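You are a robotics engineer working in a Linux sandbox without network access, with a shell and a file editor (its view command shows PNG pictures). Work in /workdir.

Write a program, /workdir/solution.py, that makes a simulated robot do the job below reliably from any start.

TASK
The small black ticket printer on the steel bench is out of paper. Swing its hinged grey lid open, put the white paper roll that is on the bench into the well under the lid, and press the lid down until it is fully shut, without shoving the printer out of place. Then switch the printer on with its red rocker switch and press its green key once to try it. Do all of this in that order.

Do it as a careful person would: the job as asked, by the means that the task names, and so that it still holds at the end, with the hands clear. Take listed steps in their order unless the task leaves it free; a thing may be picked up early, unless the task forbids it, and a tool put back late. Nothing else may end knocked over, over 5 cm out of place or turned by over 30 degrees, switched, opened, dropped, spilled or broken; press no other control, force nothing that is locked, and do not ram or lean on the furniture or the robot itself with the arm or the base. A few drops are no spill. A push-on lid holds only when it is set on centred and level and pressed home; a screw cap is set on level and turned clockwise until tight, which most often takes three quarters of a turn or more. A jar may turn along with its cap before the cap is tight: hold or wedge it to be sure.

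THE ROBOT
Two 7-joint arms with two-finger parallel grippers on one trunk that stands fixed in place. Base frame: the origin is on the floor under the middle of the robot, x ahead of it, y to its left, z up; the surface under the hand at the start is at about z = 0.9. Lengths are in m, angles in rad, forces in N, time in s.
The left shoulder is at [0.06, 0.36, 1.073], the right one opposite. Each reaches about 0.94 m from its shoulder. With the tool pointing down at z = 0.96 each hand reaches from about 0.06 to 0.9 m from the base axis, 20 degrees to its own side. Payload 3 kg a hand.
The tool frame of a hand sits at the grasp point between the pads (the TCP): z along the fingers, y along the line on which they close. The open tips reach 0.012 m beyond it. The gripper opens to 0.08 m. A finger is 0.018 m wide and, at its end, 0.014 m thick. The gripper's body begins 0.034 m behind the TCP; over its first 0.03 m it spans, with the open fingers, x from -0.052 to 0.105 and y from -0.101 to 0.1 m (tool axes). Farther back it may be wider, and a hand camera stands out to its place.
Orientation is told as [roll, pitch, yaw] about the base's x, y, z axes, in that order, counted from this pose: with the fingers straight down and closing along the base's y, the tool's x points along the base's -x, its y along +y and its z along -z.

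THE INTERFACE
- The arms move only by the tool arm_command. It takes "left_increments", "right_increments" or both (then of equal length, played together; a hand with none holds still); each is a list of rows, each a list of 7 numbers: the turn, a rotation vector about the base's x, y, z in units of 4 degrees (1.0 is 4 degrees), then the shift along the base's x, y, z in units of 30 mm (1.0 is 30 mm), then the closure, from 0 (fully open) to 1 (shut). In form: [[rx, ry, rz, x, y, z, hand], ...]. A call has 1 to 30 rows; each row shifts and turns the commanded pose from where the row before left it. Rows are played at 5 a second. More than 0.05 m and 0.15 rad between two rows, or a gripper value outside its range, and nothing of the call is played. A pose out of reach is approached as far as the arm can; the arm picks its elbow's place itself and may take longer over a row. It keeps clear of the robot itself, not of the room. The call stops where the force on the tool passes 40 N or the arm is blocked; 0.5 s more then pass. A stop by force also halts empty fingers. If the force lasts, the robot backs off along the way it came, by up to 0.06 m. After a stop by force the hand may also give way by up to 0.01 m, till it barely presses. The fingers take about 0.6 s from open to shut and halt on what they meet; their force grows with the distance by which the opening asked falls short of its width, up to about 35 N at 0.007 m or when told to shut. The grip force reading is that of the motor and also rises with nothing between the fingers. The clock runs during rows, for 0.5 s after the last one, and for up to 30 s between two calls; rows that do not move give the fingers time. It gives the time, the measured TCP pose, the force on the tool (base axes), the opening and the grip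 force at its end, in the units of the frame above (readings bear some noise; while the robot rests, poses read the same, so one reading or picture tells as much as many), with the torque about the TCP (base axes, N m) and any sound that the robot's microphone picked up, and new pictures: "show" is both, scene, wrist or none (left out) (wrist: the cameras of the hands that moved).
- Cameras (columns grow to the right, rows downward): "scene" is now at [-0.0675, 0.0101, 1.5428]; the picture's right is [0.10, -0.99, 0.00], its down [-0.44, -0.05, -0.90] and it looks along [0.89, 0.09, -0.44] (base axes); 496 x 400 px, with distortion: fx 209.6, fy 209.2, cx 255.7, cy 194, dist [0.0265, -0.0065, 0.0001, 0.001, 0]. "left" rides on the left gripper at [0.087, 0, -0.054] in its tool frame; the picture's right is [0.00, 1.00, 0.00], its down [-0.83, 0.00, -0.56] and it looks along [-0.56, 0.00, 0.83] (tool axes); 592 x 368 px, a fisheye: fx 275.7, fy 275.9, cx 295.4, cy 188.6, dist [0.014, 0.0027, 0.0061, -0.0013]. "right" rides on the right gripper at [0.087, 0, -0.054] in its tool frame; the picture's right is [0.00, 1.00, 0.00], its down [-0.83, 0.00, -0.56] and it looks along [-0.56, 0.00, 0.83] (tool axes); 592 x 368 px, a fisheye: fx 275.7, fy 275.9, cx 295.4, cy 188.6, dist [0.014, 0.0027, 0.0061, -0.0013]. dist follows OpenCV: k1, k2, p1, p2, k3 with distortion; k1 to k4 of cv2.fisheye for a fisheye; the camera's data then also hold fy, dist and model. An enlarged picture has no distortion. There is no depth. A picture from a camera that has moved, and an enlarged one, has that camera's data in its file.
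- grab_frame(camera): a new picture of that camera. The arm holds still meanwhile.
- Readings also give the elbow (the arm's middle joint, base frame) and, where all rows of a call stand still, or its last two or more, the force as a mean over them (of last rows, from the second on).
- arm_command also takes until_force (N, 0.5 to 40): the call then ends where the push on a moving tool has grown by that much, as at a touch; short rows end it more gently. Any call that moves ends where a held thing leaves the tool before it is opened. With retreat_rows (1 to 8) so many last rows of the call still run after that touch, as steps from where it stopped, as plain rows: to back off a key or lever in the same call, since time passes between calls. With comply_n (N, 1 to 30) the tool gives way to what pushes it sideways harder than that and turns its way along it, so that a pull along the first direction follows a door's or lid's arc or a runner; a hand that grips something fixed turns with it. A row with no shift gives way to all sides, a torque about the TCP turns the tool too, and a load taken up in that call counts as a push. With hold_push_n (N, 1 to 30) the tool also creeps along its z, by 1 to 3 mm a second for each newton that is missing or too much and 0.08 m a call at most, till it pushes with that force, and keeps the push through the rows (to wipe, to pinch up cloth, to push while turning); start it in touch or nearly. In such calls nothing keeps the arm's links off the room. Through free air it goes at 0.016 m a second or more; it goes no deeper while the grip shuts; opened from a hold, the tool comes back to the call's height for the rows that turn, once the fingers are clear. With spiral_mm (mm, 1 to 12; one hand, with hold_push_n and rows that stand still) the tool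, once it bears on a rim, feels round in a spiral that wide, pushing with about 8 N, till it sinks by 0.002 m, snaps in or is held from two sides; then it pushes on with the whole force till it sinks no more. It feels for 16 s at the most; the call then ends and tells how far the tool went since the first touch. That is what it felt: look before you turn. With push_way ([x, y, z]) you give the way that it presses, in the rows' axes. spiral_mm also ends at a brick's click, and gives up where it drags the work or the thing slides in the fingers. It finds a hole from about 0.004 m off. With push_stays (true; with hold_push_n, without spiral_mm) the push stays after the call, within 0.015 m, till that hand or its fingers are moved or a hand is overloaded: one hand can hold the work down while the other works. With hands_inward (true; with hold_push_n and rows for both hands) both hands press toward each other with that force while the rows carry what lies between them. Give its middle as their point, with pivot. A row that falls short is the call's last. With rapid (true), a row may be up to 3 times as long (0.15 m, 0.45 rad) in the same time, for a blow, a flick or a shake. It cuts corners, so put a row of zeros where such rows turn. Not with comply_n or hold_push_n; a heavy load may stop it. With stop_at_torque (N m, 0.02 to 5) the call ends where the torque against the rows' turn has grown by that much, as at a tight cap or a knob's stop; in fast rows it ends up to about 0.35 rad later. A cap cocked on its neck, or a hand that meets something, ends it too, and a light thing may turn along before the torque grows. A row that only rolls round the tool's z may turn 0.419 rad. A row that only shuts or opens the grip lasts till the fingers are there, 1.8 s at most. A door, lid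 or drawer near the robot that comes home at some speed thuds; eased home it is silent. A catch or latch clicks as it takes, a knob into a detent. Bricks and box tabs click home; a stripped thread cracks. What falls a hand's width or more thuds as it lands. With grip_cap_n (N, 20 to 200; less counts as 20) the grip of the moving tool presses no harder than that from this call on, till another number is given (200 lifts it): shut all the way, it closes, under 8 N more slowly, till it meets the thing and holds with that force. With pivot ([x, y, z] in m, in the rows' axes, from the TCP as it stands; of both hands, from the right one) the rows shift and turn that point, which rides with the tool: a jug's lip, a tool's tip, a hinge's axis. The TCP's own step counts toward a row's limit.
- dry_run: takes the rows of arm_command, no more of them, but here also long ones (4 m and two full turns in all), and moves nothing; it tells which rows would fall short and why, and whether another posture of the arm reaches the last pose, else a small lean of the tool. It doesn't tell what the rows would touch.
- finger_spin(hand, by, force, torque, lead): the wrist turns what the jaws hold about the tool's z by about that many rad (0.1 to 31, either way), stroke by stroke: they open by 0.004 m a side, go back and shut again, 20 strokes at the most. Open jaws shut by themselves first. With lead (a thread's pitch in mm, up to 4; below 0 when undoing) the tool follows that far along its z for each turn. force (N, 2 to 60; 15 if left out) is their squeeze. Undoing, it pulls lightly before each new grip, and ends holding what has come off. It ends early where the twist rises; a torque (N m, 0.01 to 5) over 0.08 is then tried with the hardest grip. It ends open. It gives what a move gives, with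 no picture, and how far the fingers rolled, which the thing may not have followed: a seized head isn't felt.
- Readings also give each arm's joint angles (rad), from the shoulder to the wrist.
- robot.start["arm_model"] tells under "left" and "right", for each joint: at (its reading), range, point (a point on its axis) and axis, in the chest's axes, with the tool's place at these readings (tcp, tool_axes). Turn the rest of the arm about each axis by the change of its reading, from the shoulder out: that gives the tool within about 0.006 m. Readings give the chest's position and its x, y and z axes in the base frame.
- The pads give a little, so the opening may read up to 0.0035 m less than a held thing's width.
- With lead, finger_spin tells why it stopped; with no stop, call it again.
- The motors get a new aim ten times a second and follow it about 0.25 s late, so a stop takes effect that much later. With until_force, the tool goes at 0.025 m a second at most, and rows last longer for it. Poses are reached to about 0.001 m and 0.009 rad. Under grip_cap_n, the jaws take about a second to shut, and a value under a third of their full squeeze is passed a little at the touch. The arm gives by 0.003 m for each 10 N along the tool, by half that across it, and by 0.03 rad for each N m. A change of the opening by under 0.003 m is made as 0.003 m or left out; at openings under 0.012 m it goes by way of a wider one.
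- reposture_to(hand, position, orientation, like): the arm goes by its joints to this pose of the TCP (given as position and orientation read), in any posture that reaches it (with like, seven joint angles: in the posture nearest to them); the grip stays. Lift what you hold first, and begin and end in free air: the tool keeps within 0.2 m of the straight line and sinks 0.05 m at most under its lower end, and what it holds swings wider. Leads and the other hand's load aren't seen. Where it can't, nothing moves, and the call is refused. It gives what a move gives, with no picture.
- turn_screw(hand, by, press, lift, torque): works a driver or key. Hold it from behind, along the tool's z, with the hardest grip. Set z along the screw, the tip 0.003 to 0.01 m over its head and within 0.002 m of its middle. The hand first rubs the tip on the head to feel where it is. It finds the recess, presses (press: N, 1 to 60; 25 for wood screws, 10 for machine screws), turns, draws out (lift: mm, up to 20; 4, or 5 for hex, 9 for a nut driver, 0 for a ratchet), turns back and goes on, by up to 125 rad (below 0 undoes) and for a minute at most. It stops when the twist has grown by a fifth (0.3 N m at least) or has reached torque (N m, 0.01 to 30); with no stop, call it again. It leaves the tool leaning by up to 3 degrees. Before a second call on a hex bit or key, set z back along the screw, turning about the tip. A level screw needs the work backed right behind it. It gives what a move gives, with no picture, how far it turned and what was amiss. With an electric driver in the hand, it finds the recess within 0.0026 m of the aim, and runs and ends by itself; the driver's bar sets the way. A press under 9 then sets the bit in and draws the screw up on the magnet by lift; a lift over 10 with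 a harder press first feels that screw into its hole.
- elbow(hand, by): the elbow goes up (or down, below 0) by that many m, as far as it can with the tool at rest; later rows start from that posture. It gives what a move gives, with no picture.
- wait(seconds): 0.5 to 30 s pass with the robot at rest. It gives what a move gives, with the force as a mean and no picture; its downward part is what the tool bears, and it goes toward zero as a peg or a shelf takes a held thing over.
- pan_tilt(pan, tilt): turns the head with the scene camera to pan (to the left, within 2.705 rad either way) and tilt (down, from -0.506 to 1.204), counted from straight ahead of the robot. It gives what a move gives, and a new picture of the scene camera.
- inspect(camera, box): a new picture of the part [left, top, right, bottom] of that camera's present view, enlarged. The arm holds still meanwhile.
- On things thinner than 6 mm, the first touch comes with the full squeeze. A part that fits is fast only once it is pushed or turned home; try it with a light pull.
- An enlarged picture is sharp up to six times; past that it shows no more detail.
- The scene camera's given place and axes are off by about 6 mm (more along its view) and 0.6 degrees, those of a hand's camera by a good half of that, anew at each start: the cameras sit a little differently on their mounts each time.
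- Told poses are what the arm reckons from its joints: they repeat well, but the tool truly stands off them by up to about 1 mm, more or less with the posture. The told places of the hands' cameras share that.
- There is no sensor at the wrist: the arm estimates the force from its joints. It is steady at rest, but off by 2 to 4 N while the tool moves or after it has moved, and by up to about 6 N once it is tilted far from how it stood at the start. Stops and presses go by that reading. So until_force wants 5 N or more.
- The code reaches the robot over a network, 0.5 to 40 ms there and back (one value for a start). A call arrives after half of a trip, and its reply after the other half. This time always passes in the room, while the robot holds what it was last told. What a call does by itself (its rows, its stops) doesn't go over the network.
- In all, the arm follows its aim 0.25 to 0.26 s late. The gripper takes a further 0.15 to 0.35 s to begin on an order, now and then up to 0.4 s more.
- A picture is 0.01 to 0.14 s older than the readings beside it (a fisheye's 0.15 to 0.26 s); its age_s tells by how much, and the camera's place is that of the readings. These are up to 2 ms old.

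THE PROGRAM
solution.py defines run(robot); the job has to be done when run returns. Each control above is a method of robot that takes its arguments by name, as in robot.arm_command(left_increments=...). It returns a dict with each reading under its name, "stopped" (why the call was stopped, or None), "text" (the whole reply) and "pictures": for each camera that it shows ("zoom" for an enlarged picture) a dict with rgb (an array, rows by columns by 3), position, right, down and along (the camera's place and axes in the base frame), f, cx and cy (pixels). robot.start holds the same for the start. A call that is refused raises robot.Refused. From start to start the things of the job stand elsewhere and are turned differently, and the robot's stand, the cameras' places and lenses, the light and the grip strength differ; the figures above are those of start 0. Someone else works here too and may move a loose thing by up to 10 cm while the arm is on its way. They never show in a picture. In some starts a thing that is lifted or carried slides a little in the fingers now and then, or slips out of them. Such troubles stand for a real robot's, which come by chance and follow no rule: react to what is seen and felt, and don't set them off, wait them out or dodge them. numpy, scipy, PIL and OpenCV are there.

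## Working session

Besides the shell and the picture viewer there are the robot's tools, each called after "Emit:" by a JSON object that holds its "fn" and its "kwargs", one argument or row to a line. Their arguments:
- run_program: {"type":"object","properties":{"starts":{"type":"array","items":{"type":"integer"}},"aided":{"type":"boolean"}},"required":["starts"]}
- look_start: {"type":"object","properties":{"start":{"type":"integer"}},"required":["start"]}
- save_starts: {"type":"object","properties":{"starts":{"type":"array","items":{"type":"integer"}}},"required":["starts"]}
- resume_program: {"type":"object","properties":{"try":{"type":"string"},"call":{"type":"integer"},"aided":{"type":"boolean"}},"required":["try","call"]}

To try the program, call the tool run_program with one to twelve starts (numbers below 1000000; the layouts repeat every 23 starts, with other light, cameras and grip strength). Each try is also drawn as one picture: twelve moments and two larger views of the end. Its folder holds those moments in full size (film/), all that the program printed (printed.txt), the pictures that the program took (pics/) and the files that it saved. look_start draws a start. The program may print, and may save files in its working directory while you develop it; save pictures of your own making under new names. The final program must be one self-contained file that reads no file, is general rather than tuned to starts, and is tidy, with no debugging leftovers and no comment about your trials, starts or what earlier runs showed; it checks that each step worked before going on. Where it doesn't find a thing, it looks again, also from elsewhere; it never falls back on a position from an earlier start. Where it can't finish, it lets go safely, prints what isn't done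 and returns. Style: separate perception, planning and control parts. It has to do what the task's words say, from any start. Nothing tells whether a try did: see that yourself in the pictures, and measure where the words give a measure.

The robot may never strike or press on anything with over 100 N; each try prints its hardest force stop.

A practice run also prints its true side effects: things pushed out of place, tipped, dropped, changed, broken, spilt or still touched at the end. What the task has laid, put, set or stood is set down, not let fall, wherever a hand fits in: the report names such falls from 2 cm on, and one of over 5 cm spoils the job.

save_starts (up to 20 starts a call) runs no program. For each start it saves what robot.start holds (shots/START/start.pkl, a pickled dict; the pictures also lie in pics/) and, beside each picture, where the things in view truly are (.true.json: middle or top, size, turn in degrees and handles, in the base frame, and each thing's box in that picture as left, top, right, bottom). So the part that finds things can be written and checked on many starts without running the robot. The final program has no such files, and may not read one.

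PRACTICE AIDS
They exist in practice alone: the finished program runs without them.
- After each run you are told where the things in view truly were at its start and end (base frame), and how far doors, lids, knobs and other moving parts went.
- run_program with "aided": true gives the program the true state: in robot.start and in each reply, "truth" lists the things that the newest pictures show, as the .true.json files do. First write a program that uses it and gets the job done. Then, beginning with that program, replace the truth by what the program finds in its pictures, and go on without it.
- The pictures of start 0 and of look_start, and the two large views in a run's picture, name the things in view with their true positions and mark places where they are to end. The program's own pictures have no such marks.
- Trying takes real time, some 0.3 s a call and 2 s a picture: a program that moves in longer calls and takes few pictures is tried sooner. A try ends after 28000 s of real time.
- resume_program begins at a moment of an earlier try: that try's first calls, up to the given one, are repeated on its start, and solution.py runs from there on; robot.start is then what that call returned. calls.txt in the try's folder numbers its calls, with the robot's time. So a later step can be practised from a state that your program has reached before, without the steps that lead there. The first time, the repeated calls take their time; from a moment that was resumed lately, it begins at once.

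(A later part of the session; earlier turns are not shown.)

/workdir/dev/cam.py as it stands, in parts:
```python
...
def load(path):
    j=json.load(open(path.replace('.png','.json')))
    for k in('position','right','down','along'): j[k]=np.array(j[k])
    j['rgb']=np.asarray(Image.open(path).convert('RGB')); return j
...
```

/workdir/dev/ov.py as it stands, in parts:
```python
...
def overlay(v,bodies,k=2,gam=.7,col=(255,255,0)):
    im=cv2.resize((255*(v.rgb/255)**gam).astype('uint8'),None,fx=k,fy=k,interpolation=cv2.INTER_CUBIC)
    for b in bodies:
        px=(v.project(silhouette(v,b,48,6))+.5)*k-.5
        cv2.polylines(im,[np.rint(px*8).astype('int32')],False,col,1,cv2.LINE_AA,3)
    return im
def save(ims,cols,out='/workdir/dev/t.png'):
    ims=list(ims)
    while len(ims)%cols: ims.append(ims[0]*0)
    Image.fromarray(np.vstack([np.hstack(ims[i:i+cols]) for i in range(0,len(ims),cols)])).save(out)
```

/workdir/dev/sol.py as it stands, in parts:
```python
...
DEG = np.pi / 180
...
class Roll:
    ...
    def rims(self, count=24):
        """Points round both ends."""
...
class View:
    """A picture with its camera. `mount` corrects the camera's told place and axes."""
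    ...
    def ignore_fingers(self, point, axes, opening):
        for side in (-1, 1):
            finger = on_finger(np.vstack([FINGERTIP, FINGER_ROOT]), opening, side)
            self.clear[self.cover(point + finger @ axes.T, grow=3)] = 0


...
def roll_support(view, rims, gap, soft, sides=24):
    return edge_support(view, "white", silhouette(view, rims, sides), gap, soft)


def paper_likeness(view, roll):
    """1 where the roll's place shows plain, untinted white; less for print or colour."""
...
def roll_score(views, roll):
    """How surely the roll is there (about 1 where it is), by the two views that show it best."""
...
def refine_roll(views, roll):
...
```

```bash
cd /workdir; cut -c1-235 runs/012_start3/printed.txt | sed 's/stopped in row/ST/; s/the force on the tool changed by as much as was asked; the commanded pose now.\{0,3\}/touch/' | head -125
```

```text
 TRUE lid=-0.0 roll=([0.768, 0.011, 0.93], 27.0, 0) sw=8.0 key=-0.0 jug=([0.57, 0.235, 0.972], -110.0, 0)
== survey
> find_printer Printer(0.7434 -0.1583 yaw -0.1 lid 0) support 0.89
  #2 arm l7 t3 p[0.449, 0.3399, 1.2801] o[0, 0, 0] F[1, -2, -1] w0.0799 sw5 q[2.0, -0.1, 1.6, 0.1]  
  #3 grab_frame left
> find_roll Roll(0.7624 0.0128 standing floor 0.900) score 1.19
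> map_bench Bench(0.97 -0.38 0.69) 
== ready_roll
> plan_grasps [[0.1100, Grasp(right lay [0.759, 0.013, 0.945] -41 -10 open 0.080)], [0.2575, Grasp(right lay [0.754, 0.014, 0.945] -41 -10 open 0.080)]] 
== take_roll Grasp(right lay [0.759, 0.013, 0.945] -41 -10 open 0.080)
  #4 arm r1 t6 p[0.5129, -0.3422, 1.2906] o[0, 0, 0] F[0, 0, 1] w0.0799 sw0 q[1.8, -0.0, 1.6, 0.0]  
  #6 arm r13 t9 p[0.7203, 0.0201, 1.0604] o[0, -41, -10] F[0, -1, 2] w0.0799 sw6 q[1.6, -0.9, 0.7, 1.4]   TRUE prn=([0.747, -0.16, 0.937], -90.0, 0)
  #7 grab_frame right
> find_roll Roll(0.7669 0.0113 standing floor 0.900) score 1.10
> plan_grasps [[0.1162, Grasp(right lay [0.764, 0.012, 0.945] -41 -15 open 0.080)], [0.2662, Grasp(right lay [0.759, 0.013, 0.945] -41 -15 open 0.080)]] 
  #9 arm r3 t11 p[0.7323, 0.0209, 0.9825] o[0, -41, -15] F[0, -2, 1] w0.0799 sw6 q[1.6, -1.0, 0.7, 1.5]  
  #10 grab_frame right
> plan_grasps [[0.1162, Grasp(right lay [0.764, 0.012, 0.945] -41 -15 open 0.080)], [0.2662, Grasp(right lay [0.759, 0.013, 0.945] -41 -15 open 0.080)]] 
== take_roll Grasp(right lay [0.764, 0.012, 0.945] -41 -15 open 0.080)
  #12 arm r3 t12 p[0.7261, 0.0218, 1.0602] o[0, -41, -15] F[1, -3, 2] w0.0799 sw6 q[1.5, -0.9, 0.8, 1.4]  
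  #13 grab_frame right
> find_roll Roll(0.7668 0.0123 standing floor 0.900) score 1.15
> plan_grasps [[0.1162, Grasp(right lay [0.764, 0.013, 0.945] -41 -15 open 0.080)], [0.2575, Grasp(right lay [0.759, 0.014, 0.945] -41 -10 open 0.080)]] 
  #15 arm r3 t14 p[0.7317, 0.0218, 0.983] o[0, -41, -15] F[-1, -2, 0] w0.0799 sw5 q[1.6, -1.0, 0.7, 1.5]  
  #16 grab_frame right
  #17 arm r12 t17 p[0.7641, 0.0128, 0.9449] o[0, -41, -15] F[0, -2, 2] w0.0799 sw5 q[1.4, -1.0, 0.7, 1.5]  
  #18 arm r1 t18 p[0.7642, 0.0125, 0.9452] o[0, -41, -15] F[1, -2, 1] w0.0535 sw5 q[1.4, -1.0, 0.7, 1.5]  
== end take_roll Grasp(right lay [0.764, 0.013, 0.945] -41 -15 open 0.080)
== move_roll Grasp(right lay [0.764, 0.013, 0.945] -41 -15 open 0.080)
  #19 arm r4 t20 p[0.7646, 0.0131, 0.9752] o[0, -41, -15] F[2, -2, -2] w0.0535 sw6 q[1.4, -1.0, 0.7, 1.5]   TRUE roll=([0.768, 0.011, 0.96], 27.0, 0)
  #21 arm r18 t24 p[0.5207, -0.0449, 0.9514] o[0, 49, -90] F[-1, -1, -1] w0.0535 sw7 q[2.3, 1.3, 0.7, 1.0]   TRUE roll=([0.521, -0.031, 0.947], 0.0, 90)
== set_down right [ 0.51998226 -0.04499999  0.93        0.
  #22 arm r9 t26 p[0.521, -0.0443, 0.9316] o[0, 49, -90] F[-1, -2, 1] w0.0535 sw9 q[2.3, 1.3, 0.6, 0.9] ST 7 (right hand): touch TRUE roll=([0.521, 
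== end set_down True
  #23 arm r1 t27 p[0.521, -0.0443, 0.9316] o[0, 49, -90] F[-1, -1, 1] w0.0799 sw9 q[2.3, 1.3, 0.6, 0.9]   TRUE roll=([0.522, -0.031, 0.927], 0.0, 90)
  #24 arm r6 t29 p[0.5211, -0.0825, 0.9894] o[0, 49, -90] F[-2, -2, 2] w0.0799 sw1 q[2.4, 1.2, 0.8, 1.0]  
  #25 grab_frame right
> find_roll Roll(0.5231 -0.0285 lying 90 floor 0.900) score 0.98
> plan_grasps [[0.0001, Grasp(right load [0.52, -0.028, 0.947] -8 -0 open 0.080)], [0.1048, Grasp(right load [0.516, -0.028, 0.946] -20 -0 open 0.080)]] 
== open_lid
  #27 arm r16 t33 p[0.7305, -0.1585, 1.135] o[0, -10, 0] F[1, -1, 2] w0.0799 sw13 q[1.5, -0.3, 1.2, 0.5]  
  #28 grab_frame right
> find_printer Printer(0.7444 -0.1590 yaw 0.6 lid 0) support 0.92
  #29 arm r1 t34 p[0.7305, -0.1586, 1.1351] o[0, -10, 0] F[1, -1, 2] w0.0661 sw13 q[1.5, -0.3, 1.2, 0.5]  
  #31 arm r4 t36 p[0.7054, -0.1601, 1.0258] o[0, -28, 1] F[0, -1, 2] w0.0661 sw9 q[2.0, -0.6, 0.5, 0.7]  
== swing_lid [[ 0.72301021 -0.15919564  0.99441474 -0., [ 0.72393997 -0.15918588  0.99953016 -0.]
  #32 arm r8 t38 p[0.7222, -0.1598, 0.9947] o[0, -28, 0] F[0, 0, 2] w0.0661 sw10 q[1.9, -0.7, 0.4, 0.8]  
  #33 arm r1 t40 p[0.7222, -0.1596, 0.9948] o[0, -28, 0] F[0, 0, 1] w0.0439 sw10 q[1.9, -0.7, 0.4, 0.8]  
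  #34 arm r17 t44 p[0.7601, -0.1593, 1.0712] o[0, -18, 0] F[-1, 1, 1] w0.0439 sw14 q[1.6, -0.4, 0.9, 0.5]   TRUE lid=39.8
  #35 arm r17 t48 p[0.8343, -0.1594, 1.1082] o[0, -18, 0] F[-3, 0, 6] w0.0439 sw20 q[1.1, -0.4, 1.1, 0.4]   TRUE lid=79.2
  #36 arm r1 t49 p[0.8342, -0.1597, 1.1083] o[0, -18, 0] F[-1, -2, 2] w0.0659 sw20 q[1.1, -0.4, 1.1, 0.4]   TRUE lid=79.3
  #37 arm r4 t51 p[0.8256, -0.1598, 1.144] o[0, -18, 0] F[0, 1, 0] w0.0659 sw20 q[1.0, -0.4, 1.2, 0.4]  
  #39 arm r5 t52 p[0.77, -0.1596, 1.0837] o[0, -35, 0] F[1, -2, 0] w0.0659 sw9 q[1.8, -0.6, 0.5, 0.7]  
  #40 arm r1 t54 p[0.77, -0.1594, 1.0836] o[0, -35, 0] F[1, -2, 0] w0.0000 sw9 q[1.8, -0.6, 0.5, 0.7]  
  #41 arm r24 t59 p[0.8421, -0.1599, 1.0759] o[0, -35, 0] F[0, -3, 1] w0.0000 sw14 q[1.4, -0.6, 0.6, 0.6]   TRUE lid=96.1
  #42 arm r4 t60 p[0.8196, -0.1598, 1.1079] o[0, -35, 0] F[-2, -2, 2] w0.0000 sw12 q[1.5, -0.6, 0.6, 0.6]  
  #43 arm r1 t62 p[0.8197, -0.1598, 1.1083] o[0, -35, 0] F[-2, -2, 2] w0.0799 sw12 q[1.5, -0.6, 0.6, 0.6]  
  #45 arm r7 t64 p[0.7316, -0.1608, 1.1349] o[0, -10, 1] F[0, -1, 1] w0.0799 sw14 q[1.5, -0.3, 1.2, 0.4]  
  #46 grab_frame right
> find_printer Printer(0.7462 -0.1593 yaw 0.2 lid 94) support 0.99
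== load_roll
> plan_grasps [[0.0001, Grasp(right load [0.52, -0.028, 0.947] -8 -0 open 0.080)], [0.1048, Grasp(right load [0.516, -0.028, 0.946] -20 -0 open 0.080)]] 
== take_roll Grasp(right load [0.52, -0.028, 0.947] -8 -0 open 0.080)
  #48 arm r8 t66 p[0.5112, -0.0303, 1.0366] o[0, -8, -1] F[0, 1, 1] w0.0799 sw1 q[2.2, -0.1, 0.8, 0.7]  
  #49 grab_frame right
> find_roll Roll(0.5197 -0.0298 lying 90 floor 0.900) score 1.00
> plan_grasps [[0.0007, Grasp(right load [0.517, -0.03, 0.947] -8 -0 open 0.080)], [0.1054, Grasp(right load [0.513, -0.03, 0.946] -20 -0 open 0.080)]] 
  #51 arm r3 t68 p[0.5101, -0.0294, 0.9959] o[0, -8, 0] F[0, -1, 1] w0.0799 sw4 q[2.2, -0.2, 0.8, 0.8]  
  #52 grab_frame right
  #53 arm r12 t71 p[0.5172, -0.0292, 0.9467] o[0, -8, 0] F[0, 0, 0] w0.0799 sw8 q[2.2, -0.3, 0.7, 0.9]  
  #54 arm r1 t72 p[0.5172, -0.0291, 0.9467] o[0, -8, 0] F[0, 0, 0] w0.0598 sw7 q[2.2, -0.3, 0.7, 0.9]   TRUE roll=([0.522, -0.03, 0.927], 0.0, 90)
== end take_roll Grasp(right load [0.517, -0.03, 0.947] -8 -0 open 0.080)
== put_in_well Grasp(right load [0.517, -0.03, 0.947] -8 -0 open 0.080)
  #55 arm r4 t74 p[0.5167, -0.0295, 0.9767] o[0, -8, 0] F[-1, 0, 0] w0.0598 sw6 q[2.2, -0.3, 0.7, 0.8]   TRUE roll=([0.521, -0.03, 0.957], 0.0, 90)
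  #57 arm r7 t76 p[0.7401, -0.0347, 1.0372] o[0, -8, 1] F[0, 0, 1] w0.0598 sw21 q[1.3, -0.4, 1.2, 0.7]   TRUE roll=([0.745, -0.035, 1.017], 0.0, 90)
  #58 arm r15 t79 p[0.7814, -0.1596, 0.9754] o[0, -8, 1] F[0, -2, 0] w0.0598 sw20 q[1.4, -0.4, 1.0, 0.5]   TRUE roll=([0.786, -0.16, 0.955], 0.0, 90)
== set_down right [ 0.78139072 -0.15921943  0.95780536 -0.
  #59 arm r8 t81 p[0.781, -0.1588, 0.9581] o[0, -8, 1] F[0, -1, 2] w0.0598 sw20 q[1.4, -0.4, 1.0, 0.5] ST 7 (right hand): touch TRUE roll=([0.786, -
== end set_down True
  #60 arm r1 t82 p[0.7811, -0.1593, 0.9585] o[0, -8, 1] F[0, -2, 2] w0.0639 sw20 q[1.4, -0.4, 1.0, 0.5]   TRUE lid=96.4 roll=([0.792, -0.16, 0.938], 1.0, 90)
  #61 arm r6 t84 p[0.7736, -0.1595, 1.0328] o[0, -8, 1] F[2, -2, 0] w0.0659 sw19 q[1.4, -0.4, 1.1, 0.5]  
== search_roll
  #62 arm r1 t85 p[0.7736, -0.1595, 1.0328] o[0, -8, 1] F[2, -3, 0] w0.0797 sw19 q[1.4, -0.4, 1.1, 0.5]  
  #64 arm r4 t86 p[0.7338, -0.1601, 1.1351] o[0, -10, 0] F[1, -1, 0] w0.0797 sw14 q[1.4, -0.3, 1.2, 0.4]  
  #65 grab_frame right
> find_printer Printer(0.7458 -0.1582 yaw 0.2 lid 96) support 0.99
> find_roll Roll(0.7897 -0.1586 lying 91 floor 0.911) score 0.96
== end search_roll Roll(0.7897 -0.1586 lying 91 floor 0.911)
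== shut_lid
  #66 arm r1 t88 p[0.7341, -0.1603, 1.1347] o[0, -10, 0] F[1, -1, 0] w0.0679 sw14 q[1.4, -0.3, 1.2, 0.4]  
  #68 arm r4 t89 p[0.8133, -0.1585, 1.1273] o[0, -29, 0] F[-1, 0, 0] w0.0679 sw15 q[1.4, -0.5, 0.8, 0.6]  
  #69 arm r21 t94 p[0.8369, -0.1586, 1.1] o[0, -33, 0] F[-1, -1, 2] w0.0679 sw15 q[1.4, -0.6, 0.7, 0.6]   TRUE lid=78.7
== swing_lid [[ 0.83741745 -0.15788765  1.10508671 -0., [ 0.83213556 -0.15790843  1.10449012 -0.]
  #70 arm r10 t97 p[0.8366, -0.1583, 1.1042] o[0, -18, 0] F[1, 0, 2] w0.0679 sw20 q[1.0, -0.4, 1.1, 0.4]  
  #71 arm r1 t98 p[0.8367, -0.1593, 1.1042] o[0, -18, 0] F[0, -4, 0] w0.0437 sw20 q[1.0, -0.4, 1.1, 0.4]  
  #72 arm r17 t102 p[0.7591, -0.1592, 1.0668] o[0, -18, 0] F[0, -3, 2] w0.0437 sw15 q[1.6, -0.4, 0.9, 0.5]   TRUE lid=36.5
  #73 arm r16 t106 p[0.7255, -0.1592, 0.9984] o[0, -26, 0] F[3, -3, 0] w0.0439 sw11 q[1.9, -0.6, 0.5, 0.7]  heard: click TRUE lid=0.3 roll=([0.792, -0.159, 0.938], 1.0, 90)
  #74 arm r1 t107 p[0.724, -0.1583, 0.9983] o[0, -26, 0] F[0, -1, 2] w0.0659 sw11 q[1.9, -0.6, 0.5, 0.7]   TRUE lid=-0.0
  #75 arm r4 t109 p[0.7111, -0.1586, 1.0354] o[0, -26, 0] F[-1, -2, 0] w0.0659 sw9 q[1.9, -0.5, 0.6, 0.7]  
  #76 arm r1 t110 p[0.7111, -0.1585, 1.0354] o[0, -26, 0] F[-1, -2, 0] w0.0799 sw9 q[1.9, -0.5, 0.6, 0.7]  
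  #78 arm r4 t111 p[0.7329, -0.1581, 1.1346] o[0, -10, 0] F[0, 0, 1] w0.0799 sw14 q[1.4, -0.3, 1.2, 0.5]  
  #79 grab_frame right
> find_printer Printer(0.7441 -0.1583 yaw 1.0 lid 0) support 0.91
== press [0.     0.     0.0815] 0.0080 14
  #80 arm r1 t113 p[0.7328, -0.1583, 1.1345] o[0, -10, 0] F[-1, 0, 0] w0.0000 sw14 q[1.4, -0.3, 1.2, 0.5]  
  #82 arm r4 t114 p[0.7489, -0.159, 1.0195] o[0, -15, 1] F[1, -2, 1] w0.0000 sw15 q[1.7, -0.4, 0.8, 0.5]  
  #83 arm r10 t117 p[0.7491, -0.1589, 0.9963] o[0, -15, 1] F[-1, -2, 2] w0.0000 sw15 q[1.7, -0.5, 0.8, 0.6] ST 10 (right hand): touch
  #84 arm r3 t118 p[0.7503, -0.1583, 1.0249] o[0, -15, 1] F[-1, -3, -1] w0.0000 sw15 q[1.6, -0.4, 0.8, 0.5]  
== end press [-0.0009, False]
  #85 arm r1 t119 p[0.7504, -0.1582, 1.0249] o[0, -15, 1] F[-1, -3, -2] w0.0794 sw15 q[1.6, -0.4, 0.8, 0.5]  
  #87 arm r4 t121 p[0.7319, -0.1588, 1.1351] o[0, -10, 1] F[2, -1, 1] w0.0794 sw14 q[1.5, -0.3, 1.2, 0.4]  
  #88 grab_frame right
> find_printer Printer(0.7436 -0.1582 yaw 0.9 lid 0) support 0.92
== switch_on
== press [-0.0565  0.035   0.079 ] 0.0060 10
  #89 arm r1 t123 p[0.7319, -0.1586, 1.1346] o[0, -10, 1] F[2, 0, 1] w0.0000 sw14 q[1.5, -0.3, 1.2, 0.4]  
  #91 arm r5 t124 p[0.6926, -0.1235, 1.0168] o[0, -15, 1] F[0, 1, 2] w0.0000 sw12 q[1.8, -0.4, 0.8, 0.6]  
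  #92 arm r9 t127 p[0.6936, -0.1233, 0.9926] o[0, -15, 1] F[0, -1, 2] w0.0000 sw12 q[1.9, -0.4, 0.7, 0.6] ST 9 (right hand): touchheard: click TRUE 
  #93 arm r4 t128 p[0.6922, -0.124, 1.0232] o[0, -15, 1] F[1, -2, 0] w0.0000 sw12 q[1.8, -0.4, 0.8, 0.6]  
== end press [0.0003, True]
  #95 arm r3 t129 p[0.6437, -0.1606, 1.0398] o[0, -15, 1] F[0, -2, 2] w0.0000 sw5 q[2.1, -0.3, 0.7, 0.5]  
  #96 grab_frame right
> lit_share 0.4186 
== print_ticket
== press [-0.063  -0.03    0.0775] 0.0070 11
```

```bash
cd /workdir; cut -c1-235 runs/012_start10/printed.txt | sed 's/stopped in row/ST/; s/the force on the tool changed by as much as was asked; the commanded pose now.\{0,3\}/touch/' | grep -v "^  #.*[0-9]\]  $" | head -90; ls runs/012_start10 runs/012_start10/pics
```

```text
 TRUE lid=-0.0 roll=([0.54, -0.067, 0.93], -44.0, 0) sw=8.0 key=-0.0 jug=([0.57, 0.235, 0.972], -110.0, 0) prn=([0.747, -0.16, 0.937], -90.0, 0)
== survey
> find_printer Printer(0.7475 -0.1610 yaw -0.5 lid 1) support 0.83
  #3 grab_frame left
> find_roll Roll(0.5395 -0.0679 standing floor 0.900) score 1.22
> map_bench Bench(0.98 -0.38 0.69) 
== ready_roll
> plan_grasps [[0.1900, Grasp(left lay [0.537, -0.068, 0.945] -41 -0 open 0.080)], [0.2090, Grasp(right lay [0.537, -0.068, 0.945] -41 -5 open 0.080)]] 
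== take_roll Grasp(left lay [0.537, -0.068, 0.945] -41 -0 open 0.080)
  #7 grab_frame left
> find_roll Roll(0.5411 -0.0674 standing floor 0.900) score 1.24
> plan_grasps [[0.1900, Grasp(left lay [0.538, -0.067, 0.945] -41 -0 open 0.080)], [0.3400, Grasp(left lay [0.533, -0.067, 0.945] -41 -0 open 0.080)]] 
  #10 grab_frame left
  #12 arm l1 t16 p[0.5377, -0.0672, 0.9453] o[0, -41, 0] F[1, 1, 0] w0.0535 sw10 q[2.1, -1.4, 0.6, 1.9]   TRUE roll=([0.54, -0.068, 0.93], -44.0, 0)
== end take_roll Grasp(left lay [0.538, -0.067, 0.945] -41 -0 open 0.080)
== move_roll Grasp(left lay [0.538, -0.067, 0.945] -41 -0 open 0.080)
  #13 arm l4 t17 p[0.5379, -0.0671, 0.975] o[0, -41, 0] F[3, 2, -2] w0.0535 sw9 q[2.1, -1.3, 0.6, 1.8]   TRUE roll=([0.54, -0.067, 0.96], -44.0, 0)
  #15 arm l20 t22 p[0.5394, -0.0944, 0.9524] o[0, 49, 89] F[1, 0, 1] w0.0535 sw32 q[2.1, 0.6, 0.2, 1.5]   TRUE roll=([0.539, -0.11, 0.95], -1.0, 90)
== set_down left [ 0.54012675 -0.09500054  0.93        0.
  #16 arm l9 t24 p[0.5392, -0.0944, 0.9289] o[0, 49, 90] F[0, 0, 3] w0.0535 sw34 q[2.1, 0.6, 0.2, 1.5] ST 8 (left hand): touch  TRUE roll=([0.539, -
== end set_down True
  #17 arm l1 t25 p[0.5392, -0.0944, 0.9289] o[0, 49, 90] F[0, 0, 3] w0.0795 sw34 q[2.1, 0.6, 0.2, 1.5]   TRUE roll=([0.54, -0.11, 0.927], 0.0, 90)
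  #19 grab_frame left
> find_roll Roll(0.5426 -0.1122 lying 89 floor 0.900) score 1.00
> plan_grasps [[0.0010, Grasp(right load [0.54, -0.112, 0.947] -8 -1 open 0.080)], [0.1580, Grasp(right load [0.546, -0.112, 0.947] 10 -1 open 0.080)]] 
== open_lid
  #25 grab_frame right
> find_printer Printer(0.7469 -0.1600 yaw 0.1 lid 0) support 0.96
== swing_lid [[ 0.72556429 -0.16007887  0.99441474 -0., [ 0.7264941  -0.16007728  0.99953016 -0.]
  #31 arm r17 t45 p[0.7634, -0.1604, 1.0718] o[0, -17, 0] F[-4, -2, -2] w0.0439 sw4 q[1.6, -0.2, 0.9, 0.4]   TRUE lid=40.3
  #32 arm r17 t49 p[0.8379, -0.1607, 1.1071] o[0, -18, 0] F[-2, -1, 2] w0.0439 sw6 q[1.1, -0.2, 1.1, 0.3]   TRUE lid=78.9 prn=([0.748, -0.161, 0.937], -90.0, 0)
  #33 arm r1 t50 p[0.8379, -0.1604, 1.105] o[0, -18, 0] F[0, 0, 0] w0.0657 sw6 q[1.1, -0.2, 1.1, 0.3]   TRUE lid=79.2
  #38 arm r23 t60 p[0.8454, -0.16, 1.0759] o[0, -35, 0] F[-1, -1, 0] w0.0000 sw3 q[1.4, -0.4, 0.6, 0.5]   TRUE lid=98.0
  #43 grab_frame right
> find_printer Printer(0.7486 -0.1603 yaw -0.3 lid 96) support 0.99
== load_roll
> plan_grasps [[0.0010, Grasp(right load [0.54, -0.112, 0.947] -8 -1 open 0.080)], [0.1580, Grasp(right load [0.546, -0.112, 0.947] 10 -1 open 0.080)]] 
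== take_roll Grasp(right load [0.54, -0.112, 0.947] -8 -1 open 0.080)
  #46 grab_frame right
> find_roll Roll(0.5402 -0.1100 lying 90 floor 0.900) score 1.00
> plan_grasps [[0.0007, Grasp(right load [0.537, -0.11, 0.947] -8 -0 open 0.080)], [0.1578, Grasp(right load [0.544, -0.11, 0.947] 10 -0 open 0.080)]] 
  #49 grab_frame right
== end take_roll Grasp(right load [0.537, -0.11, 0.947] -8 -0 open 0.080)
== put_in_well Grasp(right load [0.537, -0.11, 0.947] -8 -0 open 0.080)
  #52 arm r4 t74 p[0.5374, -0.1101, 0.9771] o[0, -8, -1] F[-1, 0, -2] w0.0601 sw1 q[2.3, -0.1, 0.7, 0.6]   TRUE roll=([0.54, -0.11, 0.957], 0.0, 90)
  #54 arm r8 t77 p[0.7448, -0.0351, 1.0378] o[0, -8, 0] F[0, 0, -1] w0.0601 sw8 q[1.3, -0.2, 1.1, 0.6]   TRUE roll=([0.748, -0.035, 1.018], 0.0, 90)
  #55 arm r15 t80 p[0.7842, -0.1605, 0.9758] o[0, -8, -1] F[1, 0, 0] w0.0601 sw8 q[1.4, -0.2, 1.0, 0.4]   TRUE roll=([0.787, -0.161, 0.955], 0.0, 90)
== set_down right [ 0.78382956 -0.16046256  0.95780536 -0.
  #56 arm r8 t82 p[0.7847, -0.1605, 0.9582] o[0, -8, -1] F[0, -1, 1] w0.0601 sw8 q[1.4, -0.2, 0.9, 0.4] ST 7 (right hand): touch TRUE roll=([0.787, 
== end set_down True
  #57 arm r1 t83 p[0.7847, -0.1605, 0.9586] o[0, -8, -1] F[0, 0, 2] w0.0630 sw8 q[1.4, -0.2, 0.9, 0.4]   TRUE lid=98.1 roll=([0.79, -0.161, 0.938], 0.0, 90)
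  #58 arm r6 t85 p[0.7772, -0.1602, 1.0326] o[0, -8, -1] F[1, 0, 1] w0.0660 sw7 q[1.4, -0.2, 1.1, 0.4]   TRUE lid=98.4
== search_roll
  #62 grab_frame right
> find_printer Printer(0.7488 -0.1603 yaw -0.5 lid 99) support 0.99
> find_roll Roll(0.7908 -0.1608 lying 90 floor 0.911) score 0.99
== end search_roll Roll(0.7908 -0.1608 lying 90 floor 0.911)
== shut_lid
  #66 arm r21 t95 p[0.8395, -0.1607, 1.1001] o[0, -33, 0] F[0, -1, 0] w0.0680 sw5 q[1.4, -0.4, 0.6, 0.5]   TRUE lid=79.7
== swing_lid [[ 0.84031499 -0.16107898  1.10513808 -0., [ 0.83502988 -0.16103675  1.10454083 -0.]
  #67 arm r10 t98 p[0.8389, -0.1606, 1.1041] o[0, -19, 0] F[1, 1, 0] w0.0680 sw8 q[1.1, -0.2, 1.1, 0.4]   TRUE lid=79.4
  #69 arm r17 t104 p[0.7604, -0.1605, 1.0668] o[0, -19, 0] F[0, 1, 2] w0.0439 sw5 q[1.6, -0.2, 0.8, 0.4]   TRUE lid=36.6
  #70 arm r16 t107 p[0.7275, -0.1604, 0.9984] o[0, -26, 0] F[-1, 2, 1] w0.0439 sw3 q[1.9, -0.4, 0.4, 0.6]  heard: click TRUE lid=0.3
  #71 arm r1 t108 p[0.7275, -0.1604, 0.9985] o[0, -26, 0] F[-1, 1, 1] w0.0660 sw3 q[1.9, -0.4, 0.4, 0.6]   TRUE lid=-0.0
  #76 grab_frame right
> find_printer Printer(0.7478 -0.1601 yaw -0.1 lid 0) support 0.96
== press [0.     0.     0.0815] 0.0080 14
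  #80 arm r10 t118 p[0.7526, -0.161, 0.9967] o[0, -15, 0] F[0, 1, 1] w0.0000 sw6 q[1.7, -0.2, 0.7, 0.4] ST 10 (right hand): touch
== end press [-0.0013, False]
  #85 grab_frame right
> find_printer Printer(0.7476 -0.1602 yaw -0.2 lid 0) support 0.96
== switch_on
== press [-0.0565  0.035   0.079 ] 0.0060 10
  #89 arm r9 t128 p[0.6982, -0.1253, 0.9927] o[0, -15, 0] F[-1, 1, 1] w0.0059 sw5 q[1.8, -0.3, 0.7, 0.5] ST 9 (right hand): the force on the tool passed its limit at 40 N (the readings are from after the heard: click TRUE s
== end press [0.0002, True]
  #93 grab_frame right
> lit_share 0.4303 
== print_ticket
== press [-0.063  -0.03    0.0775] 0.0070 11
  #96 arm r10 t134 p[0.6902, -0.1899, 0.9894] o[0, -15, 0] F[-3, -1, 9] w0.0000 sw3 q[2.0, -0.2, 0.6, 0.4]  heard: click TRUE key=0.004
  #97 arm r4 t136 p[0.6898, -0.1902, 1.0208] o[0, -15, 0] F[0, 0, -1] w0.0000 sw3 q[2.0, -0.2, 0.7, 0.4]   TRUE key=-0.0
== end press [0.0020, True]
  #103 grab_frame right
> lit_share 0.5177 
== withdraw
The roll is loaded, the printer is on, and it has printed a ticket.
runs/012_start10:
calls.txt
film
film.png
look_003.pkl
look_007.pkl
look_010.pkl
look_019.pkl
look_025.pkl
look_043.pkl
look_046.pkl
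look_049.pkl
look_062.pkl
look_076.pkl
look_085.pkl
look_093.pkl
look_103.pkl
pics
printed.txt
solution.py

runs/012_start10/pics:
000_left.json
000_left.png
000_right.json
000_right.png
000_scene.json
000_scene.png
003_left.json
003_left.png
008_left.json
008_left.png
011_left.json
011_left.png
023_left.json
023_left.png
030_right.json
030_right.png
052_right.json
052_right.png
056_right.json
056_right.png
059_right.json
059_right.png
075_right.json
075_right.png
092_right.json
092_right.png
103_right.json
103_right.png
112_right.json
112_right.png
123_right.json
123_right.png
```

View /workdir/runs/012_start3/film.png

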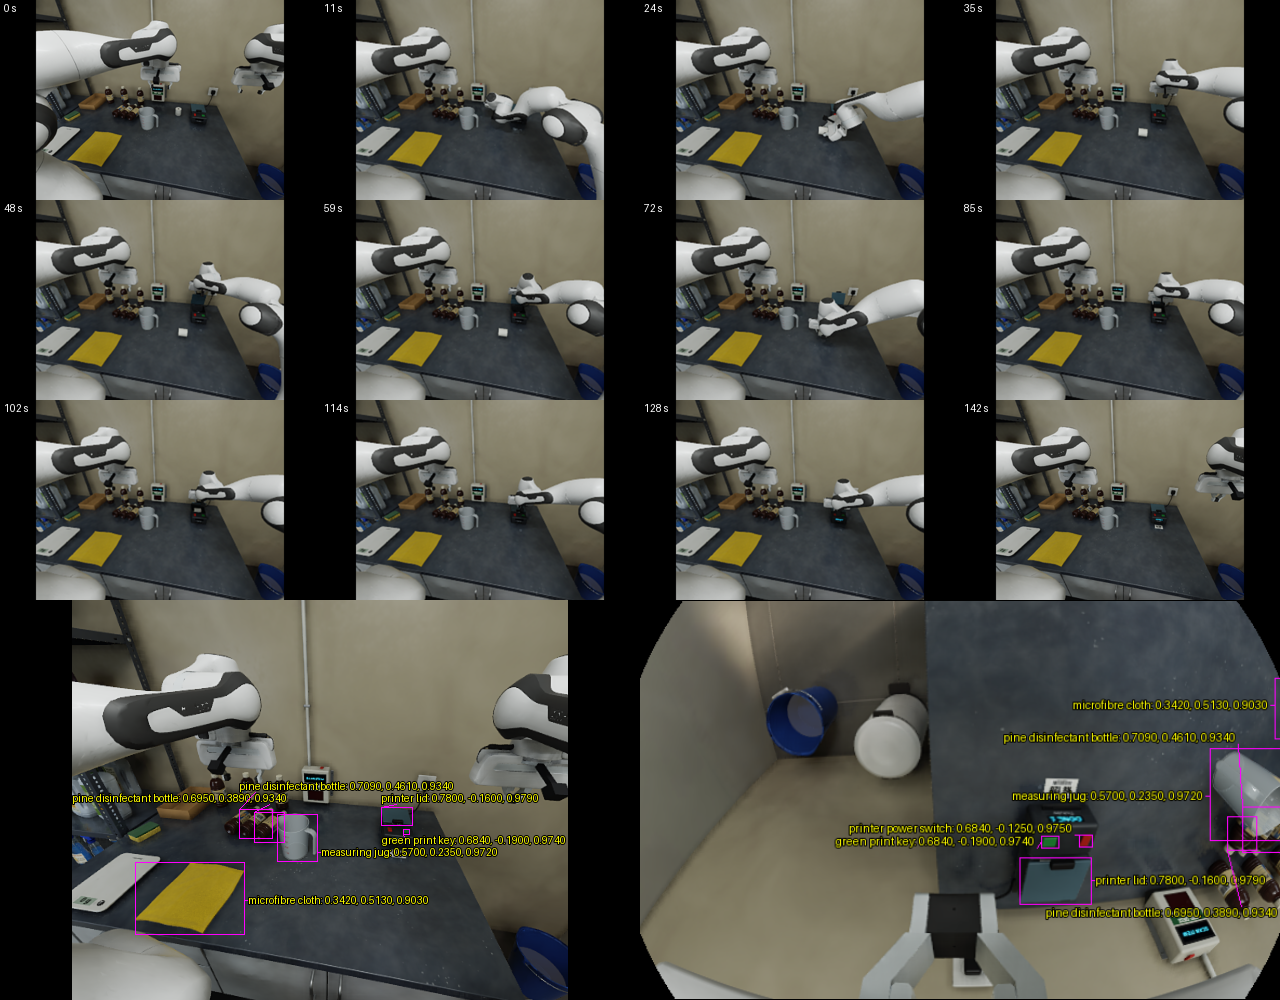

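```bash
cd /workdir/dev; cat > looks.py <<'EOF'
import sys,glob,pickle,os; sys.path.insert(0,'/workdir/dev')
from sol import *; from cam import load; from ov import *
def looks(run):
    run='/workdir/runs/'+run
    pics=[p for p in sorted(glob.glob(run+'/pics/*.png')) if not os.path.basename(p).startswith('000') and p.endswith(('left.png','right.png'))]
    out={}
    for p,k in zip(pics,sorted(glob.glob(run+'/look_*.pkl'))):
        d=pickle.load(open(k,'rb')); v=View(load(p),d['mount']); v.ignore_fingers(*d['measured'],d['width']); d['view']=v; d['png']=p
        out[int(k[-7:-4])]=d
    return out
def true_roll(d):
    c,yaw,tilt=d['truth']['roll']; ly=45<tilt<135
    return Roll(c[0],c[1],(yaw+90)*DEG,ly,round(c[2]-(.027 if ly else .03),3))
EOF
python - <<'EOF'
from looks import *
ims=[]
for run,ns in (('012_start3',(7,10,16,52)),('012_start10',(10,49))):
    L=looks(run)
    for n in ns:
        d=L[n]; r=true_roll(d); v=d['view']; r2=refine_roll([v],r)
        print(run,n,roll_score([v],r),roll_score([v],r2),(r2.centre-r.centre).round(4),roll_support(v,r2.rims(),.002,1.5),paper_likeness(v,r2))
        ims.append(overlay(v,[r.rims()],k=1))
save(ims,2)
EOF
```

```text
012_start3 7 1.1017325098821469 1.1035067206639209 [-0.0011  0.0004  0.    ] (np.float64(0.8828053765311367), np.float64(1.0)) 1.0
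012_start3 10 0.2836025829582387 0.2418441700515351 [0.0044 0.0005 0.    ] (np.float64(0.24184417005153513), np.float64(1.0)) 1.0
012_start3 16 0.3201096738722844 0.334549265853983 [ 0.0038 -0.0001  0.    ] (np.float64(0.334549265853983), np.float64(1.0)) 1.0
012_start3 52 0.9970138307656504 0.9969916848520436 [-0.0012  0.0007  0.    ] (np.float64(0.9969916848520436), np.float64(1.0)) 1.0
012_start10 10 0.6173039994994578 0.5943888786285737 [-0.0008  0.0006  0.    ] (np.float64(0.5943888786285737), np.float64(1.0)) 1.0
012_start10 49 0.9993475567786736 0.999370862764678 [0.0002 0.     0.    ] (np.float64(0.999370862764678), np.float64(1.0)) 1.0
```

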